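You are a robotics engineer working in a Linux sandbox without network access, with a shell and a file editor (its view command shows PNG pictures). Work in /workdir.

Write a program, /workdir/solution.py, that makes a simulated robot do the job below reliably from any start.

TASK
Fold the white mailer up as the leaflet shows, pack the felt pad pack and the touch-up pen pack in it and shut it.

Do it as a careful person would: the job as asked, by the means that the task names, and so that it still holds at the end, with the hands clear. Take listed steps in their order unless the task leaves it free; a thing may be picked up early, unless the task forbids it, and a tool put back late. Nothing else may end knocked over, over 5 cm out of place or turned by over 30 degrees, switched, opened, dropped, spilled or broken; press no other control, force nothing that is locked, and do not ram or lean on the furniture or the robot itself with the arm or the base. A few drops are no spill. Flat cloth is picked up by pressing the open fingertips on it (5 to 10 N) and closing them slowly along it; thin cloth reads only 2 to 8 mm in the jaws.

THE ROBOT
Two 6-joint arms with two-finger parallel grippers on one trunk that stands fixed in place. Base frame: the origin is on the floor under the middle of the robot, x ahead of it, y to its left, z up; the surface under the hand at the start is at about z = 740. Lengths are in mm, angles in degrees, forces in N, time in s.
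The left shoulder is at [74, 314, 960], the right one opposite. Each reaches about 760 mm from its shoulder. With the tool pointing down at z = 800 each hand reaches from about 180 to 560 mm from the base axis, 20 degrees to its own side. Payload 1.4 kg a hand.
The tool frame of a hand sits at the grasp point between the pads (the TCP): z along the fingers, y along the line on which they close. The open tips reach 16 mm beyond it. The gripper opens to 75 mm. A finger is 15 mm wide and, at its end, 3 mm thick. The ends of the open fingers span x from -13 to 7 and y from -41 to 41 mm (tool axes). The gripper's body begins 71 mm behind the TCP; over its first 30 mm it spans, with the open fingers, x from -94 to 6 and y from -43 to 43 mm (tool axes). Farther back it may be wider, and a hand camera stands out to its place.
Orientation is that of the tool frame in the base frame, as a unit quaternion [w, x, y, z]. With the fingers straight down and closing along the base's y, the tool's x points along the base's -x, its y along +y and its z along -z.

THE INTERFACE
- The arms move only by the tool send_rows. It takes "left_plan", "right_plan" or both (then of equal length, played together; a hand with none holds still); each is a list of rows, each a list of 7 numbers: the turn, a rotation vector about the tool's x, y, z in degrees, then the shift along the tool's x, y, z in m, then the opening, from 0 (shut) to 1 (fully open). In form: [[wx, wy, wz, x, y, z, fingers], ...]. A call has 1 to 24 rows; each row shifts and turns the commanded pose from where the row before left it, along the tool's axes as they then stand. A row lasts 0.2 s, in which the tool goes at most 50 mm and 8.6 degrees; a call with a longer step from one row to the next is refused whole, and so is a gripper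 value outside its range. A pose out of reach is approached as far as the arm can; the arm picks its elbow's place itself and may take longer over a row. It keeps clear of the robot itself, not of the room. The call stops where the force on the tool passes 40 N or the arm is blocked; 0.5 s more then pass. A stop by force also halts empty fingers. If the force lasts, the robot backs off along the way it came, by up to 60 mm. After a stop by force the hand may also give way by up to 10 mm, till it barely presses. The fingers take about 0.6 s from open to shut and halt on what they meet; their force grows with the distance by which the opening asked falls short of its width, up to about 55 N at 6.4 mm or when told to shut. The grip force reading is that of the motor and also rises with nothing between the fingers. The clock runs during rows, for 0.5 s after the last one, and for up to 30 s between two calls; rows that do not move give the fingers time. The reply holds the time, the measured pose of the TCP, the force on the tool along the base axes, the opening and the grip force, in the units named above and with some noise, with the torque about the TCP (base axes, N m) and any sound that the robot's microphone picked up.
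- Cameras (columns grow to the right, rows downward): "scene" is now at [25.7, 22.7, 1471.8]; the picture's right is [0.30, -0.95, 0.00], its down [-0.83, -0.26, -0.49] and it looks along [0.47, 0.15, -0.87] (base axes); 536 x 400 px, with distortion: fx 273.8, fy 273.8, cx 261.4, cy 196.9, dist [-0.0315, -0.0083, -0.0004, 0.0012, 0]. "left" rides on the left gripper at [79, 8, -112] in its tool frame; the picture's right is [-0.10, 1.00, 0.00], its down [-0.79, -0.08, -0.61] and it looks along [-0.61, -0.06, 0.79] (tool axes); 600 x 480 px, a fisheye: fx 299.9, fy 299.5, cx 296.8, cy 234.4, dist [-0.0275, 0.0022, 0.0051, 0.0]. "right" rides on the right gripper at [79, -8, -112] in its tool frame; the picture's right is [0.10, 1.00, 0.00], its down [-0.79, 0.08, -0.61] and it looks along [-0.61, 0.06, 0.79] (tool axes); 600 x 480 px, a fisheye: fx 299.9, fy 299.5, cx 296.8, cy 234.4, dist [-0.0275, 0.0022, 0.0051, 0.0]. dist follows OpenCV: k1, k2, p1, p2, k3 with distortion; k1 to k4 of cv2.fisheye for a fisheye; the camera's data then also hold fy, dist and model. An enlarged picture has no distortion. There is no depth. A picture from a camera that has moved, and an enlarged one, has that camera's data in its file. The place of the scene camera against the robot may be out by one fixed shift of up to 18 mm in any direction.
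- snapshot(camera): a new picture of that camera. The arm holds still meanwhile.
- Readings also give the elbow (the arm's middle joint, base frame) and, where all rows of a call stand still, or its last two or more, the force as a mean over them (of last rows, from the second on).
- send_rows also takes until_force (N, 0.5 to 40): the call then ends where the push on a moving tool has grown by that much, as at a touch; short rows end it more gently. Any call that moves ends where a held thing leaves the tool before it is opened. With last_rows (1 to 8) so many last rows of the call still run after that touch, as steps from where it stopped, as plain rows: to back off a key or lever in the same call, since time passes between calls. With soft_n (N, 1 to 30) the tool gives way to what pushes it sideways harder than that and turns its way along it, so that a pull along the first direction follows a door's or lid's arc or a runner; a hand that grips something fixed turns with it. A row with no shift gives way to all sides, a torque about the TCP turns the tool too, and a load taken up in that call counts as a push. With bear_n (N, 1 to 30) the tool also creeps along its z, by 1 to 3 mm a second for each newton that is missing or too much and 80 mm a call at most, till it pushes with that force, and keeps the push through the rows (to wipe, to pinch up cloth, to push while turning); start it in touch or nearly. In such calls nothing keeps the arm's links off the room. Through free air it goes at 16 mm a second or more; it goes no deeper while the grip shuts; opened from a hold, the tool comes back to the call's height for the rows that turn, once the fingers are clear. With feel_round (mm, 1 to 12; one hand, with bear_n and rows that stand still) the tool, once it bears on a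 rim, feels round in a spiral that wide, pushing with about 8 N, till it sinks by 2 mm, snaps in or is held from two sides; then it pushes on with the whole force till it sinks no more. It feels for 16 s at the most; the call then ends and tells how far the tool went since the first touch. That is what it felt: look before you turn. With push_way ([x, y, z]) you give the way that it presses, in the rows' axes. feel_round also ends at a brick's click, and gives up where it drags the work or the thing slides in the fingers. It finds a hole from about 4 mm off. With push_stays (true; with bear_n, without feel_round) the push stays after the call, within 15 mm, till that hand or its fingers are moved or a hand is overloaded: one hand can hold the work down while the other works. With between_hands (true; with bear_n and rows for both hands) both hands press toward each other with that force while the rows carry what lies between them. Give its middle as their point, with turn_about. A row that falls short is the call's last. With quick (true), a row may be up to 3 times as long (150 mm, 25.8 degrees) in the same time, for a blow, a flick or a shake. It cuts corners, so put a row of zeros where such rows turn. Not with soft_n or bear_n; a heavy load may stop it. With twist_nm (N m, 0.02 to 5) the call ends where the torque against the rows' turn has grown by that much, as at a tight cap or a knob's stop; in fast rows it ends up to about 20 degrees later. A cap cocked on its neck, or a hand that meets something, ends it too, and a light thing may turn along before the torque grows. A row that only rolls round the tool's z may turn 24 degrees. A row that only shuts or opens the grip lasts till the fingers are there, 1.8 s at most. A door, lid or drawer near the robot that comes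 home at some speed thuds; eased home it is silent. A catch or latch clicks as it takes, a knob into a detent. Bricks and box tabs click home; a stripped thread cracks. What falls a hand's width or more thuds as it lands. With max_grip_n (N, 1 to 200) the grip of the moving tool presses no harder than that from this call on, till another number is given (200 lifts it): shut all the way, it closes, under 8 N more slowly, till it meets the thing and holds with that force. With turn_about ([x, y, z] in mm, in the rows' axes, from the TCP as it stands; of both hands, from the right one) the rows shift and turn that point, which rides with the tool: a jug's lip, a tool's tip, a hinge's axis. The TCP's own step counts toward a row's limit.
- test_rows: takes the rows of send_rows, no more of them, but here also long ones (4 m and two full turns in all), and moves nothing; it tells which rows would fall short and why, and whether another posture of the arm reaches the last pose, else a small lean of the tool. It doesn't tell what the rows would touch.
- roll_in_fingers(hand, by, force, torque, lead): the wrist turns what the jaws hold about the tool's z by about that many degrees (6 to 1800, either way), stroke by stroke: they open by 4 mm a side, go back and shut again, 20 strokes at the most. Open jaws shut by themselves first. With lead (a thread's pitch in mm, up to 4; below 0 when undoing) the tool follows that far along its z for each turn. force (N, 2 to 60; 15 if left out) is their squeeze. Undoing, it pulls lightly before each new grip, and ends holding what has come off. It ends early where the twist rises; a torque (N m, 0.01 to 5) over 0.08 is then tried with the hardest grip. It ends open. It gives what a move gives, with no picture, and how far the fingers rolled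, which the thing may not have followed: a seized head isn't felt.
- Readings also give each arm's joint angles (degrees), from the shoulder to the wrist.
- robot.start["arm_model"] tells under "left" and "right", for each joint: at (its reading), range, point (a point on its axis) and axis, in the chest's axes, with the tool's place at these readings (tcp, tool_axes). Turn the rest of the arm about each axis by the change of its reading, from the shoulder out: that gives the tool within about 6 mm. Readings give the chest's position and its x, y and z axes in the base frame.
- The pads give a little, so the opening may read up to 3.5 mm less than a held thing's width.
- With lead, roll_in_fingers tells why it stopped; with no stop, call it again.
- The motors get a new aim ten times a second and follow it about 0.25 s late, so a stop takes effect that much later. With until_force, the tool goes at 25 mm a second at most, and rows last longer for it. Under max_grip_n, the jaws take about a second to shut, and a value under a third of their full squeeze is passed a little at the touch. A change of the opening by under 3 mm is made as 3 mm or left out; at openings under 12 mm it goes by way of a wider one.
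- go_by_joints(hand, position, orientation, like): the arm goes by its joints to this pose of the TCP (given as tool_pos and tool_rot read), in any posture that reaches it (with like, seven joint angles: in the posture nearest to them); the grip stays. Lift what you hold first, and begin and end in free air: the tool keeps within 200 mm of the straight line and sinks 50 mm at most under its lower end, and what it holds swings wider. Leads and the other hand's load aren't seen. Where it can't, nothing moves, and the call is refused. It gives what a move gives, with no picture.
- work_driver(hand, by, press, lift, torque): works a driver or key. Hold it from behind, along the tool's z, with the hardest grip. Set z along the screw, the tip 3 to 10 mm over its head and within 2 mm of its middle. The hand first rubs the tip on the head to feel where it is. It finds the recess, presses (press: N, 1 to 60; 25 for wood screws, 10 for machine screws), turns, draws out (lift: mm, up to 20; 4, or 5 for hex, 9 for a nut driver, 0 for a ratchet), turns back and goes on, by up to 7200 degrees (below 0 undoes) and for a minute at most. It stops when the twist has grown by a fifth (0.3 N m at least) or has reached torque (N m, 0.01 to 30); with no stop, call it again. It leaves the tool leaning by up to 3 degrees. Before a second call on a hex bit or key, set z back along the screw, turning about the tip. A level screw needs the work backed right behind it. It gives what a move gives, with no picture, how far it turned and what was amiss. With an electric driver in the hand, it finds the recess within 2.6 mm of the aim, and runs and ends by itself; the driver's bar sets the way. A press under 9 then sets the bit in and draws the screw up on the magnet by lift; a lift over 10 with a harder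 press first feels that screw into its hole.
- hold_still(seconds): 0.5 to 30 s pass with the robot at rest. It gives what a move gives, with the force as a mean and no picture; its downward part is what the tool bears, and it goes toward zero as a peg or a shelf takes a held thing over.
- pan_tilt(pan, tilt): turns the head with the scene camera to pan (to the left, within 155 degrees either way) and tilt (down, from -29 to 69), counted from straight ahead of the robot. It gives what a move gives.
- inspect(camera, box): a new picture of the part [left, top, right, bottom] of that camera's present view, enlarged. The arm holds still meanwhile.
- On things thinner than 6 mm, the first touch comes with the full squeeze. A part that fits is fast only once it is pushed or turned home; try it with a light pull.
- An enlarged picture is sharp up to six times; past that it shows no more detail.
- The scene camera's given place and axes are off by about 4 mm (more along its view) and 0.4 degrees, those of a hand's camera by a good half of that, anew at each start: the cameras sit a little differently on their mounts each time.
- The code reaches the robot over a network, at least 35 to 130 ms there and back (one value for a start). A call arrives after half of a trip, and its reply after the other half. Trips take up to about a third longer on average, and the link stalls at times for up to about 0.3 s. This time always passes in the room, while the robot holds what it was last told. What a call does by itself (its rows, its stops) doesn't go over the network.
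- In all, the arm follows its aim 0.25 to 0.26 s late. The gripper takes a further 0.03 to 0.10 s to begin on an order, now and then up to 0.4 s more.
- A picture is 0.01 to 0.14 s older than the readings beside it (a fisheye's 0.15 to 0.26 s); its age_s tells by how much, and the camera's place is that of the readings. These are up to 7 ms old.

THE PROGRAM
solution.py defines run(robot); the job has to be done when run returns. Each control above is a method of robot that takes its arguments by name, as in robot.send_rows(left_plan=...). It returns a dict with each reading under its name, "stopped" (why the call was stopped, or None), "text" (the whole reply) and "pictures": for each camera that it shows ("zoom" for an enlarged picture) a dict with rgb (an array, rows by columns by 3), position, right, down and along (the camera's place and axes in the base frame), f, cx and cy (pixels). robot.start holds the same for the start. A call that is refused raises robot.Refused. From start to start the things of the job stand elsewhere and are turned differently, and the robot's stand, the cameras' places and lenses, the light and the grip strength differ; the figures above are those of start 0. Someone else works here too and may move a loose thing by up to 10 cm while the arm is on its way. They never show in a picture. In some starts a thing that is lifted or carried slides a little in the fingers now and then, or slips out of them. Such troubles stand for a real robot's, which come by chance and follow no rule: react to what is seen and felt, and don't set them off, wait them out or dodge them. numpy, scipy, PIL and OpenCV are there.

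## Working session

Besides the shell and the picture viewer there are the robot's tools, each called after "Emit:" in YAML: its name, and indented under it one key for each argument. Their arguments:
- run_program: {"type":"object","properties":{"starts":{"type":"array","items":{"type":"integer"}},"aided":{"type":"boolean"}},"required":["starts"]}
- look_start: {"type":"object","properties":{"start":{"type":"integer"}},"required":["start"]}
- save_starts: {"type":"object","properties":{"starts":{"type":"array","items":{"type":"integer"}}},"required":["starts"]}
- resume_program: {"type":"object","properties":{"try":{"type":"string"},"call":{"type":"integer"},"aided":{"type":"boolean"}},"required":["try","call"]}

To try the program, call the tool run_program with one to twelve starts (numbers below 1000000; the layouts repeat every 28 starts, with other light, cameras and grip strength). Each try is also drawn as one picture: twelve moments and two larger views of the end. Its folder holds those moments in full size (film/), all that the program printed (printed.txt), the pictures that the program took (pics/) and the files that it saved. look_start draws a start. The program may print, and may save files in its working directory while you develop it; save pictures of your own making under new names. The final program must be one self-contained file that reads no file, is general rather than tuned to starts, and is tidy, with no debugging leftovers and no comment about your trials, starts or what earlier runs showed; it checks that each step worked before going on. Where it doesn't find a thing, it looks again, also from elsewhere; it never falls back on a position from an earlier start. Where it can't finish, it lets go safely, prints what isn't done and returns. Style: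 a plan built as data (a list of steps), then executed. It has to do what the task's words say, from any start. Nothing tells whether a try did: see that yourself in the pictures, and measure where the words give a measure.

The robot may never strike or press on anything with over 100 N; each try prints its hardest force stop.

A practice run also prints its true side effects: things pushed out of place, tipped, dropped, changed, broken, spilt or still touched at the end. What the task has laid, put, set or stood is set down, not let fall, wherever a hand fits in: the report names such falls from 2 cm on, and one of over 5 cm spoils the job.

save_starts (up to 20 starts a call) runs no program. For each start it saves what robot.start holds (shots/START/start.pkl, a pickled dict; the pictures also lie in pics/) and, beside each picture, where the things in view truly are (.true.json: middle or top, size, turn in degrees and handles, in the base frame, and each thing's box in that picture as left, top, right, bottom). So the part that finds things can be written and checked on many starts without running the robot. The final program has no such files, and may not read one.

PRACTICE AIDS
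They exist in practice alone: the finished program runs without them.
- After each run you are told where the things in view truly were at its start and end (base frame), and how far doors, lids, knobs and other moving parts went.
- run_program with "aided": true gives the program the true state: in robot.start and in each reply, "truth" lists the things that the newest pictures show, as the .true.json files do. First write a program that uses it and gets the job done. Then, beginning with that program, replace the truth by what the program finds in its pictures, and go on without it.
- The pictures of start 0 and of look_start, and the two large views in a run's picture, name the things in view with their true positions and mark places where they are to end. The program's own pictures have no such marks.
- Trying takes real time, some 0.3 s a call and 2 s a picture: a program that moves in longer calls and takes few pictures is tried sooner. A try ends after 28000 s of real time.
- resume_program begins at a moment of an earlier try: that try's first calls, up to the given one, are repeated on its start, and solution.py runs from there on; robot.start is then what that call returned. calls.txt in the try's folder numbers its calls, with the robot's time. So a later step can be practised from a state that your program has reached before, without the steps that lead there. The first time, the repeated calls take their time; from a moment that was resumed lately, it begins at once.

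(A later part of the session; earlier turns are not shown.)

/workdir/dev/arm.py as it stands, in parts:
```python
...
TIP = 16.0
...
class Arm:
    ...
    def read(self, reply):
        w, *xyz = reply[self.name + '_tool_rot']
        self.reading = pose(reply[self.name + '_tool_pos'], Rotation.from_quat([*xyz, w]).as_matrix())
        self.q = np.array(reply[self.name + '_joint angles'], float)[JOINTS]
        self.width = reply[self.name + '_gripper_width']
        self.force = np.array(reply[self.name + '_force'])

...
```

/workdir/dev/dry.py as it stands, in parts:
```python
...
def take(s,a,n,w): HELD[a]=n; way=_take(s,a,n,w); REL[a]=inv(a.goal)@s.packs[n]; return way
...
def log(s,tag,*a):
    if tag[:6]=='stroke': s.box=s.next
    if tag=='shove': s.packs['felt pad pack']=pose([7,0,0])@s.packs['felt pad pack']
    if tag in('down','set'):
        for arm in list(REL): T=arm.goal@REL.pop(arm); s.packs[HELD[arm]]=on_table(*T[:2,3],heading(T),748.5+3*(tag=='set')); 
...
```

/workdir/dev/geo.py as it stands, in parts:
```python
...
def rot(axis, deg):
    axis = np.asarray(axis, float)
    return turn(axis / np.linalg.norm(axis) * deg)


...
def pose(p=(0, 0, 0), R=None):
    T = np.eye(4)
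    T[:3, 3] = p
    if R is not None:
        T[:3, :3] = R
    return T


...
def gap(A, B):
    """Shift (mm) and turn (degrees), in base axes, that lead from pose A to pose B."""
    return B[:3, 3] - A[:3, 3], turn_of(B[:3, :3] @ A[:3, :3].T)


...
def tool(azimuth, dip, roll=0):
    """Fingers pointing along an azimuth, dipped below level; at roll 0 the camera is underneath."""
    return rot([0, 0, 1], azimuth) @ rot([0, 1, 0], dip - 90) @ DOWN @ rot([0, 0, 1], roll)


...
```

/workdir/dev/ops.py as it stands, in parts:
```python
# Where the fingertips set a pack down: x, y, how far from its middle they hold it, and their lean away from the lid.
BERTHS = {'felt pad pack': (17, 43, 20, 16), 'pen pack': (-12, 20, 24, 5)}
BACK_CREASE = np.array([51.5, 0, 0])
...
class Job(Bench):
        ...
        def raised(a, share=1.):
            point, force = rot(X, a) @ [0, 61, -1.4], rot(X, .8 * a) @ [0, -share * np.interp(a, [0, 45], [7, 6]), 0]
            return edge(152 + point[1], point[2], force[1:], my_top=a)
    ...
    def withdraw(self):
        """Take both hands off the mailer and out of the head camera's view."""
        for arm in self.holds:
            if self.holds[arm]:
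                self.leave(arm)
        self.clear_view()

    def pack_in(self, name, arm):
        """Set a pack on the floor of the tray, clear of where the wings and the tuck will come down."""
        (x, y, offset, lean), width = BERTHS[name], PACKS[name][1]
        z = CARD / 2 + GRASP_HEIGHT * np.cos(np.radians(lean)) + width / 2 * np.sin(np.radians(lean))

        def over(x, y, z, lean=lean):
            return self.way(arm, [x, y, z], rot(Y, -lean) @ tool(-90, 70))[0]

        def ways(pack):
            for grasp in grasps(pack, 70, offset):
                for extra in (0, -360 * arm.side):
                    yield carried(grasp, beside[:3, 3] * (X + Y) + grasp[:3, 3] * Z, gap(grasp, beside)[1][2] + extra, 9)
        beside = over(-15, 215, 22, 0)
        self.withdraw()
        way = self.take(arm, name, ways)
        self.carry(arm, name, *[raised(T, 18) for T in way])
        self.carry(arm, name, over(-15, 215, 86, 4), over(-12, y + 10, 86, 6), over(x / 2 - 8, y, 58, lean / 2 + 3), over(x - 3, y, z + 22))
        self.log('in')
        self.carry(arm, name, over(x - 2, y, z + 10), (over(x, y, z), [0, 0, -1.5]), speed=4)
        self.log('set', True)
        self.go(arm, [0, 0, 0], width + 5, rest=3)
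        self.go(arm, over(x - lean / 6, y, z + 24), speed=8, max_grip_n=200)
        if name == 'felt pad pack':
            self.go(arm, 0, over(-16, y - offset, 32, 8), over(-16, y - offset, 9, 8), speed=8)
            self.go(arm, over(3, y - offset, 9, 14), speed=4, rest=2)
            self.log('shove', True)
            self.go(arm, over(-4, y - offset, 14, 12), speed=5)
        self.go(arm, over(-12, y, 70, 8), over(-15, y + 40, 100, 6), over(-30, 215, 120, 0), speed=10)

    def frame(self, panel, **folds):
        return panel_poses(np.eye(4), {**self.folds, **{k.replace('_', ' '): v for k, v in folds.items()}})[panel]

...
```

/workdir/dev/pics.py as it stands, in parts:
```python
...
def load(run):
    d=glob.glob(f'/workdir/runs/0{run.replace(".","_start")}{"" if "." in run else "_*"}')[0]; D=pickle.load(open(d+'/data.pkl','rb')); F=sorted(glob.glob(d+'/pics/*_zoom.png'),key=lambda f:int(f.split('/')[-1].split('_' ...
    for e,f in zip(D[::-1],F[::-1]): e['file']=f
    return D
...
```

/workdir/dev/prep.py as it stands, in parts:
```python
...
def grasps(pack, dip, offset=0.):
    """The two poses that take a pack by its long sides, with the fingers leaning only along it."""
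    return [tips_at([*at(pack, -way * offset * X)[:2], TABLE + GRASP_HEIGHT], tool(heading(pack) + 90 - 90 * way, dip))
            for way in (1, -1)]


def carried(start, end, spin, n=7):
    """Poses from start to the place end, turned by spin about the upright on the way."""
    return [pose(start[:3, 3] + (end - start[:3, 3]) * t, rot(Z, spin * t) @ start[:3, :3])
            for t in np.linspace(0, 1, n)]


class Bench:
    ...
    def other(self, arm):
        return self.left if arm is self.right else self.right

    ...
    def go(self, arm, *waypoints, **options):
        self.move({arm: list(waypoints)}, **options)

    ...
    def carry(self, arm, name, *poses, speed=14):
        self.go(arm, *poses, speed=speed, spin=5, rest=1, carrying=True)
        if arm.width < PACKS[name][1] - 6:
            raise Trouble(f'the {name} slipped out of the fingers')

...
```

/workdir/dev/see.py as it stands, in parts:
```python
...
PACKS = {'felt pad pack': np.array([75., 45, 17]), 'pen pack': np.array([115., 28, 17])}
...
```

```bash
cd /workdir/dev; cat prep.py aided.py dry.py mk.py
```

```text
# ---------------------------------------------------------------- the work
MIRROR = np.diag([1., -1, 1, 1])
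GRASP_HEIGHT = 8
SIGHTS = [(-70, 130, 130, 50, 80, 0), (-20, 110, 90, 85, 55, 0), (-30, 100, 80, 80, 50, 70),
          (-70, 110, 80, 20, 55, 0), (-50, 110, 80, 50, 55, -60)]


def lowest(R, opening):
    """The corner of the fingertips that is lowest in this orientation."""
    corners = np.array([[x, y, TIP] for x in (-6, 6) for y in (-opening / 2, opening / 2)])
    height = corners @ R[2]
    return corners[height < height.min() + .01].mean(0)


def grasps(pack, dip, offset=0.):
    """The two poses that take a pack by its long sides, with the fingers leaning only along it."""
    return [tips_at([*at(pack, -way * offset * X)[:2], TABLE + GRASP_HEIGHT], tool(heading(pack) + 90 - 90 * way, dip))
            for way in (1, -1)]


def carried(start, end, spin, n=7):
    """Poses from start to the place end, turned by spin about the upright on the way."""
    return [pose(start[:3, 3] + (end - start[:3, 3]) * t, rot(Z, spin * t) @ start[:3, :3])
            for t in np.linspace(0, 1, n)]


class Bench:
    """Finding the things, and bringing them to where both hands can work on them."""

    def __init__(self, robot):
        self.rig = Rig(robot)
        self.left, self.right = self.rig.left, self.rig.right
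        self.eyes = self.box = self.place = self.edge = None
        self.leaflet = np.array([490., -100])
        self.folds, self.packs = dict.fromkeys(CREASES, 0.), {}

    def other(self, arm):
        return self.left if arm is self.right else self.right

    def move(self, paths, **options):
        stopped = self.rig.move(paths, **options)
        if stopped:
            raise Trouble(stopped)

    def go(self, arm, *waypoints, **options):
        self.move({arm: list(waypoints)}, **options)

    def clearance(self, arm, q):
        """How far the hand and forearm are from the leaflet in this posture."""
        T, _, points = arm.true_chain(q)
        return min(off_leaflet(self.leaflet, at(T, HAND)), off_leaflet(self.leaflet, [points[2:5].mean(0), *points[2:5]]) - 45)

    def ease(self, arm, poses):
        """The least margin to the joints' stops (degrees) and the leaflet (mm) at these poses; -1 if out of reach."""
        margins = [min(arm.margin(q), self.clearance(arm, q) - 10) for q in arm.postures(poses)]
        return min(margins) if len(margins) == len(poses) else -1

    def free_route(self, arm, goal):
        """Joint readings through which the arm gets to this pose, if need be by way of places nearer the robot."""
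        drawn = [pose([min(T[0, 3], 390), T[1, 3], max(T[2, 3], 860)], T[:3, :3]) for T in (arm.goal, goal)]
        first, second, end = ([*arm.postures([T])] for T in (*drawn, goal))
        if not end:
            raise Trouble(f'the {arm.name} arm does not reach {goal[:3, 3].round()}')

        def room(route):
            steps = [q for a, b in zip([arm.goal_q, *route], route) for q in np.linspace(a, b, 12)]
            return [min(self.clearance(arm, q), at(arm.true_chain(q)[0], HAND)[:, 2].min() - TABLE) for q in steps]
        for route in (end, second + end, first + end, first + second + end):
            rooms = room(route)
            if min(rooms) > min(30, rooms[0] - 4, rooms[-1] - 4):
                return route
        raise Trouble(f'the {arm.name} arm finds no free way')

    def travel(self, goals, **options):
        stopped = self.rig.travel({arm: self.free_route(arm, T) for arm, T in goals.items()}, **options)
        if stopped:
            raise Trouble(stopped)

    def clear_view(self, *arms, aside=420):
        self.travel({arm: pose([250, arm.side * aside, 950], DOWN) for arm in arms or (self.left, self.right)})

    def find_blank(self, level=False):
        for aside in (None, 420, 520):
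            if aside:
                self.clear_view(aside=aside)
            self.box = self.eyes.blank(level)
            if self.box is not None:
                return
        raise Trouble('the flat mailer is not to be seen')

    def survey(self):
        self.clear_view()
        self.eyes = Eyes(self.rig)
        self.find_blank(level=True)
        view = self.eyes.wide()
        self.edge = spot_table_edge(view)
        self.leaflet = spot_leaflet(view, self.box, self.edge)
        if self.leaflet is None:
            self.leaflet = np.array([2000., -2000])
        self.place = on_table(np.median([self.edge + 128, 434, self.leaflet[0] - 100]), max(20, self.leaflet[1] + 195))

    def sight(self, arm, wide=False):
        """Learn from the flat blank in the hand's camera where the hand truly is."""
        pic = self.rig.snapshot(arm)
        if not arm.sightings:
            arm.mount = fit_mount([pic], arm.mount)
        for tilt in [(0, 0, 0), *np.r_[np.eye(3), -np.eye(3)] * 5][:7 if wide else 1]:
            guess = nudge(arm.now, [0, 0, 0, *tilt])
            camera, _, count, share = fit_flat(pic, lambda x: (nudge(guess, x) @ arm.mount, self.box),
                                               np.array([8, 8, 8, 4, 4, 4.]), (40, 25, 14, 8, 4, 3, 3)[0 if wide else 3:])
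            if share > .75 and count > 60:
                arm.learn(camera)
                return True
        return False

    def calibrate(self):
        """Show each hand's camera the blank from five postures."""
        kept = {arm: (list(arm.sightings), arm.errors) for arm in (self.left, self.right)}
        blank = self.box
        middle = np.clip(blank[:3, 3], [390, -40, 0], [450, 90, FLOOR])
        self.move({arm: [OPENING] for arm in kept})
        for x, y, z, azimuth, dip, roll in SIGHTS:
            self.travel({arm: pose(middle + [x, arm.side * y, z], tool(-arm.side * azimuth, dip, -arm.side * roll))
                         for arm in kept})
            self.move({arm: [None] for arm in kept}, rest=1)
            for arm in kept:
                self.sight(arm, wide=len(arm.sightings) < 4)
        self.clear_view()
        self.find_blank()
        shift = np.abs(at(self.box, EDGE_POINT) - at(blank, EDGE_POINT)).max()
        if shift > 2 or any(len(arm.sightings) < len(old) + 4 for arm, (old, _) in kept.items()):
            for arm in kept:
                (arm.sightings, arm.errors), arm.local = kept[arm], np.zeros(6)
            raise Trouble('the hand cameras did not see the mailer lying still')

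    def find_pack(self, name, arm):
        pack = spot_pack(self.eyes.wide(), name)
        for aside in (420, 520, 320):
            if pack is None:
                self.clear_view(aside=aside)
                pack = spot_pack(self.eyes.wide(), name)
            for each in (arm, self.other(arm)):
                if pack is None:
                    pack = self.pack_in_hand_view(each, name)
        if pack is None:
            raise Trouble(f'the {name} is not to be seen')
        self.packs[name] = pack
        return pack

    def pack_in_hand_view(self, arm, name):
        pic = self.rig.snapshot(arm)
        return spot_pack(View(pic, arm.now @ arm.mount), name)

    def best_way(self, arm, ways):
        """Of these lists of poses, the first that stays well off the joints' stops and the leaflet, or the best."""
        best = (3, None)
        for way in ways:
            ease = self.ease(arm, [raised(way[0], 70), *way, raised(way[-1], 70)])
            best = max(best, (ease, way), key=lambda option: option[0])
            if ease > 18:
                break
        return best[1]

    def pull_in(self, arm, pack):
        """Draw a pack that lies too far off toward the shoulder, with the fingertips on its top."""
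        away = unit((pack[:3, 3] - arm.points[0]) * [1, 1, 0])
        R = tool(np.degrees(np.arctan2(away[1], away[0])), 46)
        T = tips_at([*pack[:2, 3], TABLE + 17], R, lowest(R, 0))
        self.travel({arm: nudge(T, [*away[:2] * -40, 70, 0, 0, 0])})
        self.go(arm, (raised(T, 25), 16))
        near = pose(-away * 90) @ T
        self.go(arm, T, [0, 0, -5], (near, list(-2 * away - 5 * Z)), [0, 0, 0], raised(near, 70), speed=8)

    def take(self, arm, name, ways):
        """Grip a pack. ways(pack) lists ways to carry it, each beginning with a grasp; the one chosen is returned."""
        pack, width = self.find_pack(name, arm), PACKS[name][1]
        for _ in range(6):
            way = self.best_way(arm, ways(pack))
            if way is None:
                self.pull_in(arm, pack)
                seen = None
            else:
                self.travel({arm: raised(way[0], 70)})
                self.go(arm, OPENING, rest=1)
                seen = self.pack_in_hand_view(arm, name)
            if seen is None:
                self.clear_view(arm)
                pack = self.find_pack(name, arm)
                continue
            swing = wrap(2 * (heading(seen) - heading(pack))) / 2
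            if np.linalg.norm(gap(pack, seen)[0]) < 15 and abs(swing) < 8:
                break
            pack = seen
        else:
            raise Trouble(f'the {name} cannot be reached')
        self.log('seen %s' % np.r_[gap(pack, seen)[0][:2], swing])
        grasp = slid(pack, [*gap(pack, seen)[0][:2], swing]) @ inv(pack) @ way[0]
        self.go(arm, (raised(grasp, 30), min(OPENING, width + 26)), grasp, speed=8, rest=1)
        self.go(arm, 0, rest=5, max_grip_n=10)
        self.log('gripped')
        if abs(arm.width - width) > 6:
            self.release(arm, OPENING)
            raise Trouble(f'the fingers missed the {name}')
        return [grasp, *way[1:]]

    def carry(self, arm, name, *poses, speed=14):
        self.go(arm, *poses, speed=speed, spin=5, rest=1, carrying=True)
        if arm.width < PACKS[name][1] - 6:
            raise Trouble(f'the {name} slipped out of the fingers')

    def release(self, arm, opening, height=70):
        self.go(arm, [0, 0, 0], opening, rest=3)
        self.go(arm, raised(arm.goal, height), speed=10, max_grip_n=200)

    def parked(self, name):
        """Whether a pack lies clear of the room that the hands and the mailer need, and within easy reach."""
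        x, y, _ = at(self.packs[name], CUBE * PACKS[name]).T
        return np.abs(y - self.place[1, 3]).min() > 335 and x.mean() < 500

    def park(self, name, arm):
        """Set a pack aside, carrying it just over the table."""
        beyond = max(arm.side * self.place[1, 3] + 405, (at(self.box, EDGE_POINT)[:, 1] * arm.side).max() + 65)
        spot = np.array([self.place[0, 3] - 20, arm.side * min(beyond, 485), 0])

        def ways(pack):
            for spin, dip in itertools.product((0, 35, -35, 70, -70), (90, 75, 60)):
                for grasp in grasps(pack, dip):
                    yield carried(grasp, spot + grasp[:3, 3] * Z + rot(Z, spin) @ gap(pack, grasp)[0] * (X + Y), spin)
        way = self.take(arm, name, ways)
        self.carry(arm, name, *[raised(T, 14) for T in way])
        self.carry(arm, name, (way[-1], [0, 0, -2]), speed=4)
        self.log('down')
        self.release(arm, min(OPENING, PACKS[name][1] + 20))
        self.clear_view(arm)
        self.find_pack(name, arm)

    def shove(self, paths):
        """Skim the fingertips over the table, a step at a time, and lift them as soon as one of them sticks."""
        stopped = self.rig.move({arm: [raised(path[0], 8), (path[0], [0, 0, -1.5])] for arm, path in paths.items()}, speed=8)
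        for k in range(1, len(paths[self.left])):
            if stopped or any(np.linalg.norm(at(arm.goal, END) - at(arm.now, END)) > 9 for arm in paths):
                break
            ways = {arm: unit(gap(*path[k - 1:k + 1])[0]) for arm, path in paths.items()}
            stopped = self.rig.move({arm: [(paths[arm][k], list(.8 * ways[arm] - 1.5 * Z))] for arm in paths}, speed=7)
        self.log('stroke %d of %d' % (k, len(paths[self.left]) - 1))
        back = {arm: pose(at(arm.now, END) - at(arm.goal, END) - 3 * unit(gap(*path[k - 1:k + 1])[0])) @ arm.goal for arm, path in paths.items()}
        self.rig.move({arm: [([0, 0, 0], raised(T, 4)), raised(T, 60)] for arm, T in back.items()}, speed=14)

    def in_place(self):
        d, w = gap(self.box, self.place)
        return np.linalg.norm(d) < 9 and abs(w[2]) < 2.5

    def slide_blank(self):
        """Slide and turn the flat blank to its place between a fingertip of each hand, stroke by stroke."""
        pusher = Pusher((self.left, self.right), self.edge, self.leaflet, self.packs)
        for _ in range(24):
            self.find_blank()
            if self.in_place():
                return
            paths, blank = pusher.plan(self.box, self.place), self.box
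            self.travel({arm: raised(path[0], 50) for arm, path in paths.items()})
            self.move({arm: [0] for arm in paths})
            if not any([self.sight(arm) for arm in paths]):
                self.find_blank()
                if np.abs(at(self.box, EDGE_POINT) - at(blank, EDGE_POINT)).max() > 8:
                    continue
                self.travel({arm: raised(path[0], 50) for arm, path in paths.items()})
            self.shove(paths)
        raise Trouble('the mailer does not follow the fingers')


DATA=[]
def _record(self,view,tag):
    r=self.rig.reply; th=truth(r); self.true_folds.update({k:t['now'] for k,t in th.items() if 'now' in t}); self.true=true_box(r,self.true)
    DATA.append(dict(call=self.rig.calls,step=self.step,tag=tag,folds=dict(self.true_folds),seen=[k for k in th if k in PANELS],box=self.gauge@self.true,prior=(self.box,dict(self.folds)),levelling=self.eyes.levelling,wood=self.eyes.whole.wood,
        arms={n:(a.true_chain(a.q),a.width) for n,a in self.rig.arms.items()},packs={k:(t['centre'],t['yaw'],t.get('tilt')) for k,t in th.items() if k[-4:]=='pack'},gauge=self.gauge))
    pickle.dump(DATA,open('data.pkl','wb'))
def _zoom(self,tag):
    poses=panel_poses(self.box,{**self.folds,**self.true_folds}); view=self.eyes.zoom(np.concatenate([at(poses[n],EDGE_POINT[EDGE_PANEL==k]) for k,n in enumerate(PANELS)])); _record(self,view,tag); return view
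def _log(self,tag,pic=False):
    if pic and PICS: _zoom(self,tag)
    o=' '.join(f"{a.name[0]}{at(inv(self.box)@a.now,END).round().astype(int)}w{a.width:.0f}" for a in self.rig.moved if at(a.now,END)[2]<920)
    line=f"  {self.rig.calls} {tag}: {news(self)} | {o}"; LOG.append(line); open('log.txt','w').write('\n'.join(LOG))
    if VERBOSE: print(line)
LOG=[]
def news(self):
    now=fine(self.rig.reply).split(); seen=SEEN.copy(); SEEN.update({re.match('[a-z]+=|.',w).group():w for w in now})
    return ' '.join(w for w in now if w not in seen.values())
SEEN={}
_play=Rig.play
def _played(self,plans,**k):
    self.moved=list(plans); return _play(self,plans,**k)
Rig.play=_played
def brief(f): return ' '.join(f"{''.join(w[0] for w in k.split()) if ' ' in k else k}={v:.0f}" for k,v in f.items() if abs(v)>1.5)
def _look(self):
    _zoom(self,'look'); self.folds.update(self.true_folds); self.box=self.gauge@self.true
    LOG.append(f'  look {self.box[:2,3]} {heading(self.box):.1f} {brief(self.folds)}')
Job.log,Job.look=_log,_look
_find=Bench.find_blank
def _found(self,level=False):
    _find(self,level); self.true=true_box(self.rig.reply); old=getattr(self,'gauge',None); self.gauge=self.box@inv(self.true)
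    LOG.append(f'  blank {self.box[:2,3]} {heading(self.box):.1f} off {gap(self.true,self.box)[0]} {gap(self.true,self.box)[1][2]:.1f}')
Bench.find_blank=_found
_sight=Bench.sight
def _sighted(self,a,**k):
    self.rig.settle(); N=a.now; ok=_sight(self,a,**k); LOG.append(f'  sight {a.name} {ok} {gap(N,a.now)[0]} {gap(N,a.now)[1]}'); return ok
Bench.sight=_sighted
_call=Rig.call
def _counted(self,c,**k):
    self.calls+=1; r=_call(self,c,**k)
    extra={k for k in set(r)-KNOWN if not any(w in k for w in('stops so far','stopped in','joints allow','mean force','times; it','taken'))}
    if extra or r.get('stopped'): LOG.append(f"    {self.calls} {({k:str(r[k])[:80] for k in extra})} {r.get('stopped')}")
    return r
KNOWN={h+k for h in HANDS for k in('_tool_pos','_tool_rot','_force','_moment','_gripper_width','_grasp_force','_joint angles','_elbow')}|{'time','text','stopped','pictures','truth','chest position','chest axes','head pan, tilt'}
Rig.call=_counted; Rig.calls=0; Rig.moved=[]
def dump(job):
    e=job.eyes
    return {'arms':{n:a.__dict__ for n,a in job.rig.arms.items()},'job':{k:v for k,v in job.__dict__.items() if k not in('rig','left','right','eyes','holds')},
            'holds':{a.name:v for a,v in job.holds.items()},'eyes':e and ({k:v for k,v in e.whole.pic.items() if k!='rgb'},e.levelling,e.whole.wood),'calls':job.rig.calls}
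def restore(robot,st):
    job=Job.__new__(Job); rig=job.rig=Rig.__new__(Rig); rig.robot=robot; rig.reply=robot.start; rig.arms={}; rig.heard=set(); rig.moved=[]
    for n,d in st['arms'].items(): rig.arms[n]=Arm.__new__(Arm); rig.arms[n].__dict__.update(d)
    job.left=rig.left=rig.arms['left']; job.right=rig.right=rig.arms['right']; job.__dict__.update(st['job']); rig.calls=st['calls']
    job.holds={a:st.get('holds',{}).get(n) for n,a in rig.arms.items()}
    e=job.eyes=Eyes.__new__(Eyes); pic,e.levelling,wood=st['eyes']; e.rig=rig; e.whole=e.view({**pic,'rgb':np.full((400,536,3),200,'u1')},wood)
    return job
def run(robot):
    if STATE: job=restore(robot,pickle.loads(zlib.decompress(base64.b64decode(STATE))))
    else: job=Job(robot); job.true_folds={}
    try:
        for k,(name,args,done) in list(enumerate(PLAN))[FIRST:LAST]:
            pickle.dump(dump(job),open(f'state{k}.pkl','wb')); job.step=k
            if name=='park':
                job.find_pack(args[0],job.rig.arms[args[1]]); LOG.append(f'  pack {job.packs[args[0]][:2,3]}')
                if job.parked(args[0]): continue
            ok=False
            for job.tries in range(TRIES+1):
                if done(job) if done else ok: break
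                if job.tries==TRIES: raise Trouble('not done')
                LOG.append(f'== {k} {name} {args} call {job.rig.calls} try {job.tries}')
                if job.tries: print('again',k,name,args)
                try: getattr(job,name)(*[job.rig.arms.get(a,a) for a in args]); ok=True
                except Trouble as e:
                    print('trouble',k,name,str(e)[:90]); LOG.append(f'trouble {e}'); job.log('trouble',k>5); job.recover()
                if k>5: job.look()
            if name=='survey': LOG.append(f'  edge {job.edge} leaflet {job.leaflet} place {job.place[:2,3]}')
        pickle.dump(dump(job),open(f'state{k+1}.pkl','wb'))
    except Trouble as e: print('TROUBLE',k,name,e); LOG.append(f'TROUBLE {e}'); job.log('end',True)
    finally: open('log.txt','w').write('\n'.join(LOG))
    print('end call',job.rig.calls,brief(job.folds))
TRIES=3
"""dry.py first last [x y yaw] [s:start] [p:rows] [l:limit]: clearances along the plan, offline"""
import sys,pickle,inspect,json,numpy as np,cv2,body
exec(''.join(open(f'/workdir/dev/{n}.py').read() for n in('geo','arm','flat','see','push')))
for n in('prep','ops'): exec(compile(open(f'/workdir/dev/{n}.py').read(),n,'exec'))
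np.set_printoptions(precision=0,suppress=True,linewidth=170)
opt=lambda k,d:([v[2:] for v in sys.argv[1:] if v[:2]==k+':']+[d])[0]
a=[v for v in sys.argv[1:] if ':' not in v]; first,last=int(a[0]),int(a[1]); cx,cy,yaw=map(float,a[2:5]) if len(a)>2 else(440,20,0)
want=[int(k) for k in opt('p','-1').split(',')]; LIM=float(opt('l',6)); S=opt('s',None)
exec(opt('x','pass'))
class Robot: start=pickle.load(open(f'/workdir/shots/{S or 6}/start.pkl','rb'))
job=Job(Robot); job.box=job.place=on_table(cx,cy,yaw); job.leaflet=np.array([cx+90,cy-195]); job.edge=200; state={'tilt':0.}; queue=[]; row=0; step=-1; ims=[]; LOW=[]
job.packs={'felt pad pack':on_table(cx-20,cy-405,40,748.5),'pen pack':on_table(cx-20,cy+405,70,748.5)}
if S:
    th={t['name']:t for c in('left','right','scene') for t in json.load(open(f'/workdir/shots/{S}/pics/000_{c}.true.json'))['things']}
    job.box=on_table(*th['white mailer']['centre'][:2],th['white mailer']['yaw']+90)
    job.packs={k:on_table(*th[n]['centre'][:2],th[n]['yaw'],748.5) for k,n in(('felt pad pack',)*2,('pen pack','touch-up pen pack'))}
    pic=Robot.start['pictures']['scene']; v=View(pic,camera_pose(pic)); job.edge=spot_table_edge(v); job.leaflet=spot_leaflet(v,job.box,job.edge)
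    job.leaflet=np.array([job.edge+300.,-110])
    while off_leaflet(job.leaflet,at(job.box,EDGE_POINT))<40 and job.leaflet[0]<job.edge+400: job.leaflet+=[5,-10]
    if S=='10': job.leaflet=np.array([544,-107.])
    job.place=on_table(np.median([job.edge+128,434,job.leaflet[0]-100]),max(20,job.leaflet[1]+195)); print('START',S,'edge',job.edge,'leaflet',job.leaflet,'place',job.place[:2,3])
HP='tip finger carriage body motor lug cam stalk'.split()
ROOM=[('chest',body.Hull(body.cube((-70,125),(-230,230),(860,915))),np.eye(4)),('plate',body.Hull(body.cube((-70,125),(-420,420),(880,905))),np.eye(4)),
      ('leaflet',body.Hull(np.array([(x,y,z) for y in(0,-420) for x,z in((0,0),(134,265),(193,0))],float)),pose([*job.leaflet,740]))]
def note(self,paths,k,n):
    new={}
    for p in paths.values():
        if k<len(p) and isinstance(p[k],tuple): new.update(next((v for v in p[k] if isinstance(v,dict)),{}))
    old=dict(state); state.update(new)
    queue.extend({key:old.get(key,0)+(v-old.get(key,0))*t for key,v in state.items()} for t in np.arange(1,n+1)/n)
def play(self,plans,**kw):
    global row
    near={}; n=max(map(len,plans.values())); r0=row; margin=(99,'')
    for i in range(n):
        for a,p in plans.items(): a.goal_q,a.grip,a.push=p[i]; a.q=a.goal_q; a.reading=a.chain(a.q)[0]; a.width=a.grip if a.grip or not HELD.get(a) else PACKS[HELD[a]][1]
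        st=dict(queue[min(i,len(queue)-1)]); row+=1
        if not first<=step<=last: continue
        if LIM<-10:
            for a in plans: m=np.minimum(a.q-a.range[:,0]-[0,0,22,0,6,0],a.range[:,1]-a.q); margin=min(margin,(m.min(),f'{a.name[0]}J{m.argmin()+1}'))
            continue
        B=job.box
        if st['tilt']: B=B@hinge(np.array([51.5,0,0]),Y,st['tilt']); st['back']=max(st['tilt'],st.get('back',0))
        ps={a:body.parts(a,a.goal_q,a.width) for a in self.arms.values()}
        for a,T in REL.items(): ps[a].append(('pack',PK[HELD[a]],a.goal@T))
        d=body.vs_parts(*ps.values(),36); d={k:v-(8 if all(n.rstrip('+-') in HP for n in k) else 28) for k,v in d.items()}
        d={('L'+k[0],'R'+k[1]):v for k,v in d.items()}
        for a in ps:
            if a not in plans and not BOTH: continue
            e={**body.vs_box(ps[a],B,st,LIM),**body.vs_table(ps[a]),**body.vs_parts([p for p in ps[a] if p[0]!='upper'],ROOM+[(k[:3],PK[k],T) for k,T in job.packs.items() if k!=HELD.get(a)],20)}
            d.update({(a.name[0].upper()+m,t):v for (m,t),v in e.items() if not((m[:3]=='tip' and t not in('leaflet','fel','pen') and PLAN[step][0] not in('pack_in','close_up') or m in('pack','tip+','tip-') and t in('table','floor')) and v>-2.5)})
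            m=np.minimum(a.q-a.range[:,0],a.range[:,1]-a.q); margin=min(margin,(m.min(),f'{a.name[0]}J{m.argmin()+1}'))
        for k,v in d.items():
            if v<LIM and v<near.get(k,(99,))[0]: near[k]=(v,row)
        if row in want:
            it=body.scene(B,st,*ps.values())+[(PK[k],T,(0,200,0)) for k,T in job.packs.items() if k not in HELD.values()]; ims.append(np.hstack([body.draw(it,az,el,job.box[:3,3]+[0,0,70],1.0,(500,380)) for az,el in((180,12),(180,90),(110,15))])); cv2.putText(ims[-1],str(row),(3,15),0,.5,0)
    queue.clear()
    if getattr(self,'strain',0)>1.5 and first<=step<=last: print('   STRAIN',[f.filename[0]+str(f.lineno) for f in inspect.stack() if f.filename in('ops','prep')][-1],margin[1],round(self.strain))
    self.strain=0
    best={}
    for (m,t),(v,r) in sorted(near.items(),key=lambda t:t[1]): best.setdefault((m[0],t.rstrip('+-')),f'{m}/{t}:{v:.0f}@{r}')
    if LIM>-10 and (near or margin[0]<5): print(f'   {[f.filename[0]+str(f.lineno) for f in inspect.stack() if f.filename in("ops","prep")][-1]} rows {r0+1}-{row}:',' '.join(list(best.values())[:5]),f'{margin[1]} margin {margin[0]:.0f}' if margin[0]<5 else '')
BOTH=opt('b',0); HELD,REL={},{}; PK={k:body.Hull(body.cube(*[(-v/2,v/2) for v in s])) for k,s in PACKS.items()}
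Rig.note,Rig.play=note,play; Rig.call=lambda *a,**k:{}
Arm.now=property(lambda a:a.goal); Job.sight=lambda s,a,**k:a.sightings.append(0) or True
Job.find_blank=lambda s,*a,**k:s.clear_view(); Job.survey=lambda s:s.clear_view(); Job.find_pack=lambda s,n,a:s.packs[n]; Job.pack_in_hand_view=lambda s,a,n:s.packs[n]
_take,_stroke,_pull=Job.take,Pusher.plan,Job.pull_in
def take(s,a,n,w): HELD[a]=n; way=_take(s,a,n,w); REL[a]=inv(a.goal)@s.packs[n]; return way
def pull(s,a,p): print('   pull in'); _pull(s,a,p); s.packs[HELD[a]]=pose(-90*unit((p[:3,3]-a.points[0])*[1,1,0]))@p
def stroke(s,B,G):
    import time; t=time.time(); p=_stroke(s,B,G); n=len(p[job.left])-2
    job.next=next(r[n] for r,m,h in s.strokes(B,G,min(25,s.room(B)-2,s.room(G)-2)) if len(r)>n and all(np.allclose(tips_at(h[a][1][n+1],h[a][0]),p[a][-1]) for a in p))
    print('   stroke to',job.next[:2,3],round(heading(job.next)),'e%d'%min(job.ease(a,[raised(q[0],50),*q,raised(q[-1],60)]) for a,q in p.items()),'%.0fs'%(time.time()-t)); return p
def log(s,tag,*a):
    if tag[:6]=='stroke': s.box=s.next
    if tag=='shove': s.packs['felt pad pack']=pose([7,0,0])@s.packs['felt pad pack']
    if tag in('down','set'):
        for arm in list(REL): T=arm.goal@REL.pop(arm); s.packs[HELD[arm]]=on_table(*T[:2,3],heading(T),748.5+3*(tag=='set')); 
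Job.take,Pusher.plan,Job.log,Job.pull_in=take,stroke,log,pull
Job.look=lambda s:s.folds.update({k:v for k,v in state.items() if k!='tilt'})
try:
    for step,(name,args,_) in list(enumerate(PLAN))[:last+1]:
        if step<first and step in(1,4,5)+(2,3)*(not S): continue
        if step>=first and not S: print(step,name,args,'row',row)
        HELD.clear()
        if name=='park' and job.parked(args[0]): continue
        getattr(job,name)(*[job.rig.arms.get(a,a) for a in args])
        job.look()
except Trouble as e: print('TROUBLE',e,[f.filename+str(f.lineno) for f in inspect.trace() if f.filename in('ops','prep')])
if ims: cv2.imwrite('/tmp/m.png',np.vstack(ims))
"""mk.py [run number] [first step] [last step] [state]: build the aided practice program"""
import sys,glob,base64,zlib,pickle
a=sys.argv[1:]; run=a[0] if a else '-'; first=int(a[1]) if len(a)>1 else 0; last=int(a[2]) if len(a)>2 else 99
st=''
if run!='-':
    f=glob.glob(f'/workdir/runs/0{run.replace(".","_start")}{"" if "." in run else "_*"}/state{a[3] if len(a)>3 else first}.pkl')[0]; raw=open(f,'rb').read(); st=base64.b64encode(zlib.compress(raw)).decode(); print(f.split('/')[-2],'call',pickle.loads(raw)['calls'])
s=''.join(open(f'/workdir/dev/{n}.py').read() for n in('geo','arm','flat','see','dbg','push','prep','ops','aided'))+f'STATE={st!r}; FIRST={first}; LAST={last}; VERBOSE=False; PICS=True\n'
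open('/workdir/solution.py','w').write(s); compile(s,'s','exec')
```

```bash
cd /workdir/dev; cat see.py flat.py dbg.py pics.py; cat /tmp/pk.py; python dry.py 21 22 440 50 0 l:5
```

```text
# ---------------------------------------------------------------- seeing
TABLE = 740.0
FLOOR = TABLE + 1.4
CUBE = np.array(list(itertools.product((-.5, .5), repeat=3)))
PACKS = {'felt pad pack': np.array([75., 45, 17]), 'pen pack': np.array([115., 28, 17])}


def on_table(x, y, yaw=0., z=FLOOR):
    return pose([x, y, z], rot(Z, yaw))


def heading(T):
    return np.degrees(np.arctan2(T[1, 0], T[0, 0]))


def slid(T, v):
    """Pose T shifted by v[:2] and turned by v[2] on the table."""
    return nudge(T, [v[0], v[1], 0, 0, 0, v[2]])


class View:
    """A picture, with its colours measured against those of the table top."""

    def __init__(self, pic, camera, wood=None):
        self.pic, self.camera = pic, camera
        rgb = cv2.GaussianBlur(pic['rgb'].astype('f4'), (0, 0), .7)
        r, g, b = rgb.reshape(-1, 3)[::7].T
        self.wood = np.median(rgb.reshape(-1, 3)[::7][(r > 90) & (b < .72 * r) & (g > .66 * r)], 0) if wood is None else wood
        self.r, self.g, self.b = np.moveaxis(rgb / self.wood, -1, 0)
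        self.card = self.b - .7 * self.r
        self.white = np.clip((self.b - 1.25) / .45, 0, 1)
        hand = (self.r < .55) & (self.b > 1.4 * self.r) & (self.b < 2.6 * self.r)
        self.hidden = cv2.dilate(cv2.erode(hand.astype('u1'), np.ones((9, 9))), np.ones((17, 17))).astype('f4')

    def pixels(self, P):
        return project(self.pic, self.camera, P)

    def shows(self, uv):
        inside = (uv > 3).all(-1) & (uv < np.array(self.r.shape[::-1]) - 4).all(-1)
        return inside & (sample(self.hidden, uv) < .1)

    def tint(self, name):
        """How much each pixel looks like this pack, from 0 to 1: its top and sides, and its colour alone."""
        green = (self.g + .03) / (self.r + .03)
        if name == 'pen pack':
            return (np.clip((.98 - green) / .2, 0, 1),) * 2
        grey = np.median((self.b / (self.r + .01))[self.b > 1.3 * self.r + .02])
        body = np.clip((green - 1.04) / .24, 0, 1) * np.clip((1.15 - self.r) / .25, 0, 1)
        return body, body * np.clip(cv2.GaussianBlur(self.b - grey * self.r, (0, 0), 2) / .08, 0, 1)

    def from_above(self, image, z, step, x=(130, 870), y=(-560, 560)):
        """The image as a map of the level z: rows run along x, columns along y."""
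        x, y = np.arange(*x, step), np.arange(*y, step)
        uv = self.pixels(np.stack(np.broadcast_arrays(x[:, None], y, z), -1)).astype('f4')
        return cv2.remap(image.astype('f4'), uv[..., 0], uv[..., 1], cv2.INTER_LINEAR), x, y


def best_match(chart, x, y, shape, yaws, margin):
    """Where on a chart the polygons shape(yaw) are filled best, with the least of anything around them."""
    step, best = x[1] - x[0], (-np.inf, None)
    half = int((max(np.hypot(*p.T).max() for yaw in yaws for p in shape(yaw)) + margin) / step) + 1
    chart = cv2.copyMakeBorder(chart, half, half, half, half, cv2.BORDER_CONSTANT, value=0)
    for yaw in yaws:
        body = np.zeros((2 * half + 1,) * 2, 'f4')
        for p in shape(yaw):
            cv2.fillPoly(body, [((p / step + half)[:, ::-1] * 16).astype('i4')], 1, shift=4)
        rim = cv2.dilate(body, np.ones((int(margin / step) * 2 + 1,) * 2)) - body
        score = (cv2.matchTemplate(chart, body / body.sum(), cv2.TM_CCORR)
                 - cv2.matchTemplate(np.abs(chart), rim / rim.sum(), cv2.TM_CCORR))
        i, j = np.unravel_index(score.argmax(), score.shape)
        if score[i, j] > best[0]:
            best = score[i, j], (x[i], y[j], yaw)
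    return best


def spot_blank(view):
    """Rough pose of the flat blank anywhere on the table, or None."""
    def outline(yaw):
        return [panel[3] @ rot(Z, yaw)[:2, :2].T for panel in PANELS.values()]
    score, place = best_match(*view.from_above(view.white, TABLE + CARD, 4.), outline, range(0, 360, 3), 16)
    return on_table(*place) if score > .55 else None


def spot_pack(view, name):
    """Pose of a pack that lies anywhere on the table, or None."""
    size, (body, colour) = PACKS[name], view.tint(name)
    corners, middle = CUBE * size, TABLE + size[2] / 2

    def silhouette(yaw, slant=np.zeros(2)):
        P = corners @ rot(Z, yaw).T
        return [cv2.convexHull((P[:, :2] + P[:, 2:] * slant).astype('f4'))[:, 0]]

    def filled(tint, step, *window):
        chart, x, y = view.from_above(tint, middle, step, *window)
        chart = cv2.morphologyEx(chart, cv2.MORPH_CLOSE, np.ones((int(8 / step) * 2 + 1,) * 2))
        return chart - .6 * (1 - chart) * view.from_above(view.white, middle, step, *window)[0], x, y
    score, (x, y, yaw) = best_match(*filled(colour, 3.), silhouette, range(0, 180, 6), 15)
    if score < .5:
        return None
    slant = ([x, y] - view.camera[:2, 3]) / (view.camera[2, 3] - middle)
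    score, place = best_match(*filled(body, .7, (x - 90, x + 90), (y - 90, y + 90)), lambda a: silhouette(a, slant),
                              yaw + np.arange(-12, 12.1, 1.5), 9)
    return on_table(*place, middle) if score > .55 else None


def spot_table_edge(view):
    """How far ahead of the robot the table top begins."""
    chart, x, y = view.from_above(view.r * (view.b < 1.25 * view.r), TABLE, 2.)
    level = np.percentile(chart[:, np.abs(y) < 480], 70, axis=1)
    top = level > .85 * np.median(level[(x > 360) & (x < 460)])
    return x[np.argmax(np.convolve(top, np.ones(25), 'valid') == 25)]


def spot_leaflet(view, blank, edge):
    """The near left corner of the leaflet's stand, or None."""
    chart, x, y = view.from_above((view.b > 1.3) & (view.b > 1.45 * view.r), TABLE, 3.)
    chart = (chart > .5) & (x[:, None] > edge + 150) & (x[:, None] < edge + 500) & (y < 100) & (y > -400)
    covered = np.zeros(chart.shape, 'u1')
    for panel in PANELS.values():
        outline = at(blank, np.c_[panel[3], np.zeros(len(panel[3]))])[:, :2]
        cv2.fillPoly(covered, [((outline - [x[0], y[0]]) / 3)[:, ::-1].round().astype('i4')], 1)
    chart = cv2.morphologyEx(chart.astype('u1'), cv2.MORPH_CLOSE, np.ones((3, 3))) > cv2.dilate(covered, np.ones((7, 7)))
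    _, labels, stats, _ = cv2.connectedComponentsWithStats(cv2.morphologyEx(chart.astype('u1'), cv2.MORPH_OPEN, np.ones((5, 5))))
    if len(stats) < 2 or stats[1:, 4].max() < 600:
        return None
    i, j = np.nonzero(labels == 1 + stats[1:, 4].argmax())
    near = np.percentile(x[i], 1)
    return np.array([near, np.percentile(y[j][x[i] < near + 50], 99.5)])


class Eyes:
    """The head camera, held still over the table."""

    def __init__(self, rig):
        self.rig, self.levelling = rig, np.eye(4)
        rig.call('pan_tilt', pan=0, tilt=60)
        self.whole = self.wide()

    def view(self, pic, wood=None):
        return View(pic, self.levelling @ camera_pose(pic), wood)

    def wide(self):
        return self.view(self.rig.call('snapshot', camera='scene')['pictures']['scene'])

    def zoom(self, points, margin=9):
        """An enlarged picture that holds these points."""
        uv, size = self.whole.pixels(points), np.array(self.whole.r.shape[::-1])
        half = size * max(1 / 12, *((np.ptp(uv, axis=0) / 2 + margin) / size))
        middle = np.clip((uv.min(0) + uv.max(0)) / 2, half, size - half)
        box = [int(v) for v in (*(middle - half), *(middle + half))]
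        return self.view(self.rig.call('inspect', camera='scene', box=box)['pictures']['zoom'], self.whole.wood)

    def blank(self, level=False):
        """Pose of the flat blank, or None. It lies level, so it can also show how the camera is tilted."""
        self.whole = self.wide()
        rough = spot_blank(self.whole)
        if rough is None:
            return None
        view = self.zoom(at(rough, EDGE_POINT))
        place = (lambda x: nudge(rough, x)) if level else (lambda x: slid(rough, x))
        _, T, count, share = fit_flat(view.pic, lambda x: (view.camera, place(x)),
                                      np.array([9, 9, 12, .5, .5, 3] if level else [9, 9, 3.]), (12, 8, 4, 3, 3))
        if count < 120 or share < .7:
            return None
        flat = on_table(*T[:2, 3], heading(T))
        self.levelling = flat @ inv(T) @ self.levelling
        return flat


def fit_flat(pic, place, spread, reaches=(40, 25, 14, 8, 4, 3, 3)):
    """Fit the flat blank's outline. place(x) gives the camera's and the blank's pose."""
    blue = cv2.GaussianBlur(pic['rgb'][:, :, 2].astype('f4'), (0, 0), .7)
    dark = cv2.dilate(cv2.erode((pic['rgb'].max(2) < 85).astype('u1'), np.ones((7, 7))), np.ones((15, 15)))
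    dark = dark.astype('f4')
    P, x = EDGE_POINT + [0, 0, CARD / 2], np.zeros(len(spread))
    for reach in reaches:
        C, T = place(x)
        uv = project(pic, C, at(T, P))
        n = unit(project(pic, C, at(T, P + np.cross([0, 0, 1], EDGE_NORMAL))) - uv)[:, ::-1] * [1, -1]
        n *= np.sign(((project(pic, C, at(T, P + EDGE_NORMAL)) - uv) * n).sum(1))[:, None]
        s = np.arange(-reach - 1, reach + 1.1, .5)
        profile = sample(blue, uv[:, None] + n[:, None] * s[:, None])
        drop, s = (profile[:, :-4] - profile[:, 4:]) * (profile[:, :-4] > 110), s[2:-2]
        k = np.clip(np.argmax(drop * np.exp(-.5 * (s / reach) ** 2), 1), 1, len(s) - 2)
        a, b, c = (drop[np.arange(len(k)), k + i] for i in (-1, 0, 1))
        found = uv + n * (s[k] + .5 * np.clip(.5 * (a - c) / (a - 2 * b + c - 1e-6), -1, 1))[:, None]
        ok = (b > 20) & (uv > 4).all(1) & (uv < np.array(blue.shape[::-1]) - 4).all(1)
        ok &= (sample(dark, found) < .1) & (sample(dark, uv) < .1)

        def misfit(x):
            C, T = place(x)
            return np.r_[((project(pic, C, at(T, P[ok])) - found[ok]) * n[ok]).sum(1), x / spread * .3]
        fit = least_squares(misfit, x, loss='cauchy', f_scale=max(.4, reach / 6), max_nfev=8)
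        x = fit.x
    good = (np.abs(fit.fun[:ok.sum()]) < 1).sum()
    return *place(x), good, good / max(ok.sum(), 1)


def finger_tips(pic, mount):
    """Pixels of the two open fingertips in a hand camera's picture, or None where they do not stand out."""
    found = []
    s = np.arange(-16, 16.01, .25)
    X, Y = np.meshgrid(s, s)
    for uv in project(pic, mount, TIP_MARKS):
        patch = sample(pic['rgb'].max(2).astype('f4'), np.stack([X, Y], -1) + uv)
        low, high = np.percentile(patch, (6, 65))
        labels = cv2.connectedComponents((patch < (low + high) / 2).astype('u1'))[1]
        finger = labels == np.bincount(labels[-1][labels[-1] > 0], minlength=2).argmax()
        end = finger & (Y < Y[finger].min() + 3)
        if high - low < 60 or not 12 < end.sum() / 16 < 22:
            return None
        found.append(uv + [X[end].mean(), Y[end].mean()])
    return np.array(found)


TIP_MARKS = np.array([[5.2, -39.4, 14.3], [5.2, 39.4, 14.3]])


def fit_mount(pics, mount):
    """The hand camera's pose in the tool frame, from where it sees the fingertips."""
    tips = [t for t in (finger_tips(pic, mount) for pic in pics) if t is not None]
    if not tips:
        return mount
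    tips, spread = np.median(tips, 0), np.array([2, 2, 2, .25, .25, .25])
    fit = least_squares(lambda x: np.r_[(project(pics[0], nudge(mount, x), TIP_MARKS) - tips).ravel() / .3,
                                        x / spread], np.zeros(6))
    return nudge(mount, fit.x)


import pickle, time, base64, zlib
np.set_printoptions(precision=1, suppress=True, linewidth=170)
NAMES={'front wall':'front','back wall':'back','lid':'lid','tuck flap':'tuck',**{s+a:s+b for s in('left ','right ') for a,b in(('front ear','front ear'),('back ear','back ear'),('lid wing','wing'),('outer wall','outer'),('wall top','top'),('inner wall','inner'))}}
def truth(r):
    return {NAMES.get(k,k):t for t in r.get('truth',[]) for k in[t['name'].replace('white mailer ','')]}
def true_box(r,old=None):
    th=truth(r)
    if 'white mailer' not in th: return old
    m=th['white mailer']; nm={'front':(-51.5,0),'back':(51.5,0),'left outer':(0,93),'right outer':(0,-93)}
    A=[(v,th[k]['pivot'][:2]) for k,v in nm.items() if k in th]+[((0,0),m['centre'][:2])]
    x=least_squares(lambda x:np.r_[np.ravel([at(pose([x[0],x[1],0],rot([0,0,1],x[2])),[*a,0])[:2]-b for a,b in A]),x[2]-m['yaw']-90],[*m['centre'][:2],m['yaw']+90]).x
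    return pose([*x[:2],741.4],rot([0,0,1],x[2]))
def fine(r):
    th=truth(r); m=th.get('white mailer',{})
    return ' '.join(f"{''.join(w[0] for w in k.split()) if ' ' in k else k}={t['now']:.0f}" for k,t in sorted(th.items()) if 'now' in t and abs(t['now'])>1.5)+(f" @{m['centre'][0]:.0f},{m['centre'][1]:.0f},{m['centre'][2]:.0f} y{m['yaw']+90:.0f} t{m['tilt']}" if m else '')
"""pics.py run call [call..] [s:scale]: montage of recorded zooms"""
import sys,glob,pickle
from mont import mont
def load(run):
    d=glob.glob(f'/workdir/runs/0{run.replace(".","_start")}{"" if "." in run else "_*"}')[0]; D=pickle.load(open(d+'/data.pkl','rb')); F=sorted(glob.glob(d+'/pics/*_zoom.png'),key=lambda f:int(f.split('/')[-1].split('_')[0]))
    for e,f in zip(D[::-1],F[::-1]): e['file']=f
    return D
if __name__=='__main__':
    D=load(sys.argv[1]); a=[v for v in sys.argv[2:] if ':' not in v]; s=float(([v[2:] for v in sys.argv if v[:2]=='s:']+[.7])[0])
    if not a: print([(e['call'],e['tag'][:6]) for e in D])
    else: mont([min(D,key=lambda e:abs(e['call']-int(c)))['file'] for c in a],3,scale=s)
import sys; sys.path.insert(0,'/workdir/dev')
from lib import *
from pics import load
for run in sys.argv[1:]:
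  D=load(run)
  for e in D:
    if e['step']>=21:
        B=np.linalg.inv(e['gauge'])@e['box']
        print(e['call'],e['tag'],{k[:4]:(at(inv(B),v[0]).round().tolist(),round(v[1]-heading(B)),v[2]) for k,v in e['packs'].items()})
21 pack_in ('felt pad pack', 'right') row 1679
   o307 rows 1806-1815: Rfinger+/front:-10@1815 
   o308 rows 1816-1822: Rfinger+/front:-7@1816 
   o310 rows 1823-1824: Rfinger+/front:-1@1824 
   o311 rows 1825-1851: Rfinger+/front:2@1825 
22 pack_in ('pen pack', 'left') row 1851
   o302 rows 1962-1969: Lpack/fel:-1@1968 Lm5/tuck:-1@1968 
   o304 rows 1970-1975: Ltip+/fel:-1@1972 Lm5/tuck:-1@1970 Lfinger-/front:3@1972 
   o305 rows 1976-1979: Lm5/tuck:-0@1976 Ltip+/fel:2@1976 Lfinger-/front:5@1976 
```

```bash
cd /workdir/dev; python - <<'E'
s=open('ops.py').read()
a=s.index("        (x, y, offset, lean), width = BERTHS[name]"); b=s.index("    def frame(self")
s=s[:a]+'''        (x, y, offset, lean), width = BERTHS[name], PACKS[name][1]

        def over(x, y, z, lean=lean, opening=0):
            return self.way(arm, [x, y, z], rot(Y, -lean) @ tool(-90, 70), (0, -opening / 2, TIP))[0]

        def ways(pack):
            for grasp in grasps(pack, 70, offset):
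                for extra in (0, -360 * arm.side):
                    yield carried(grasp, beside[:3, 3] * (X + Y) + grasp[:3, 3] * Z, gap(grasp, beside)[1][2] + extra, 9)
        beside = over(-15, 215, 22, 0)
        self.withdraw()
        way = self.take(arm, name, ways)
        self.carry(arm, name, *[raised(T, 18) for T in way])
        self.carry(arm, name, over(-15, 215, 86, 4), over(-12, y + 10, 86, 6), over(x / 2 - 8, y, 58, lean / 2 + 3), over(x - 3, y, 38))
        self.log('in')
        self.carry(arm, name, over(x - 2, y, 26), over(x, y, 16), speed=4)
        self.log('set', True)
        self.go(arm, width + 7, rest=3)
        if name == 'felt pad pack':
            # The pack has tipped flat, so the front fingertip can slide it to the back wall and make room for the other.
            self.go(arm, *[(over(x, y - offset, 12, 19, opening), opening) for x, opening in ((-9, 50), (6, 38), (1, 38))], speed=5)
            self.log('shove', True)
        self.go(arm, over(x - 6, y, 42), speed=8, max_grip_n=200)
        self.go(arm, over(-12, y, 70, 8), over(-15, y + 40, 100, 6), over(-30, 215, 120, 0), speed=10)

'''+s[b:]
s=s.replace("'pen pack': (-12, 20, 24, 5)","'pen pack': (-14, 20, 24, 7)")
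s=s.replace("self.go(arm, over(x - 6, y, 42), speed=8, max_grip_n=200)","self.go(arm, over(x - lean / 4, y, 42), speed=8, max_grip_n=200)")
open('ops.py','w').write(s)
s=open('dry.py').read()
s=s.replace("pose([7,0,0])@s.packs['felt pad pack']","pose([9,0,0])@s.packs['felt pad pack']")
open('dry.py','w').write(s)
E
python dry.py 21 22 440 50 0 l:5
```

```text
21 pack_in ('felt pad pack', 'right') row 1679
   o303 rows 1796-1801: Rcarriage+/front:5@1798 
   o306 rows 1802-1809: Rcarriage+/front:3@1806 
22 pack_in ('pen pack', 'left') row 1837
   o301 rows 1948-1955: Ltip+/fel:1@1954 Lfinger-/front:3@1954 
   o303 rows 1956-1960: Lfinger-/front:1@1957 Ltip+/fel:1@1957 
   o308 rows 1961-1964: Lfinger-/front:2@1961 
```

```bash
cd /workdir/dev; python mk.py 81.2 21; for s in 1 3; do python - <<E
import pickle; print($s,[ (k,pickle.load(open('/workdir/runs/081_start$s/state%d.pkl'%k,'rb'))['calls']) for k in (21,23,26)])
E
done
```

```text
081_start2 call 470
1 [(21, 604), (23, 644), (26, 695)]
3 [(21, 592), (23, 633), (26, 684)]
```

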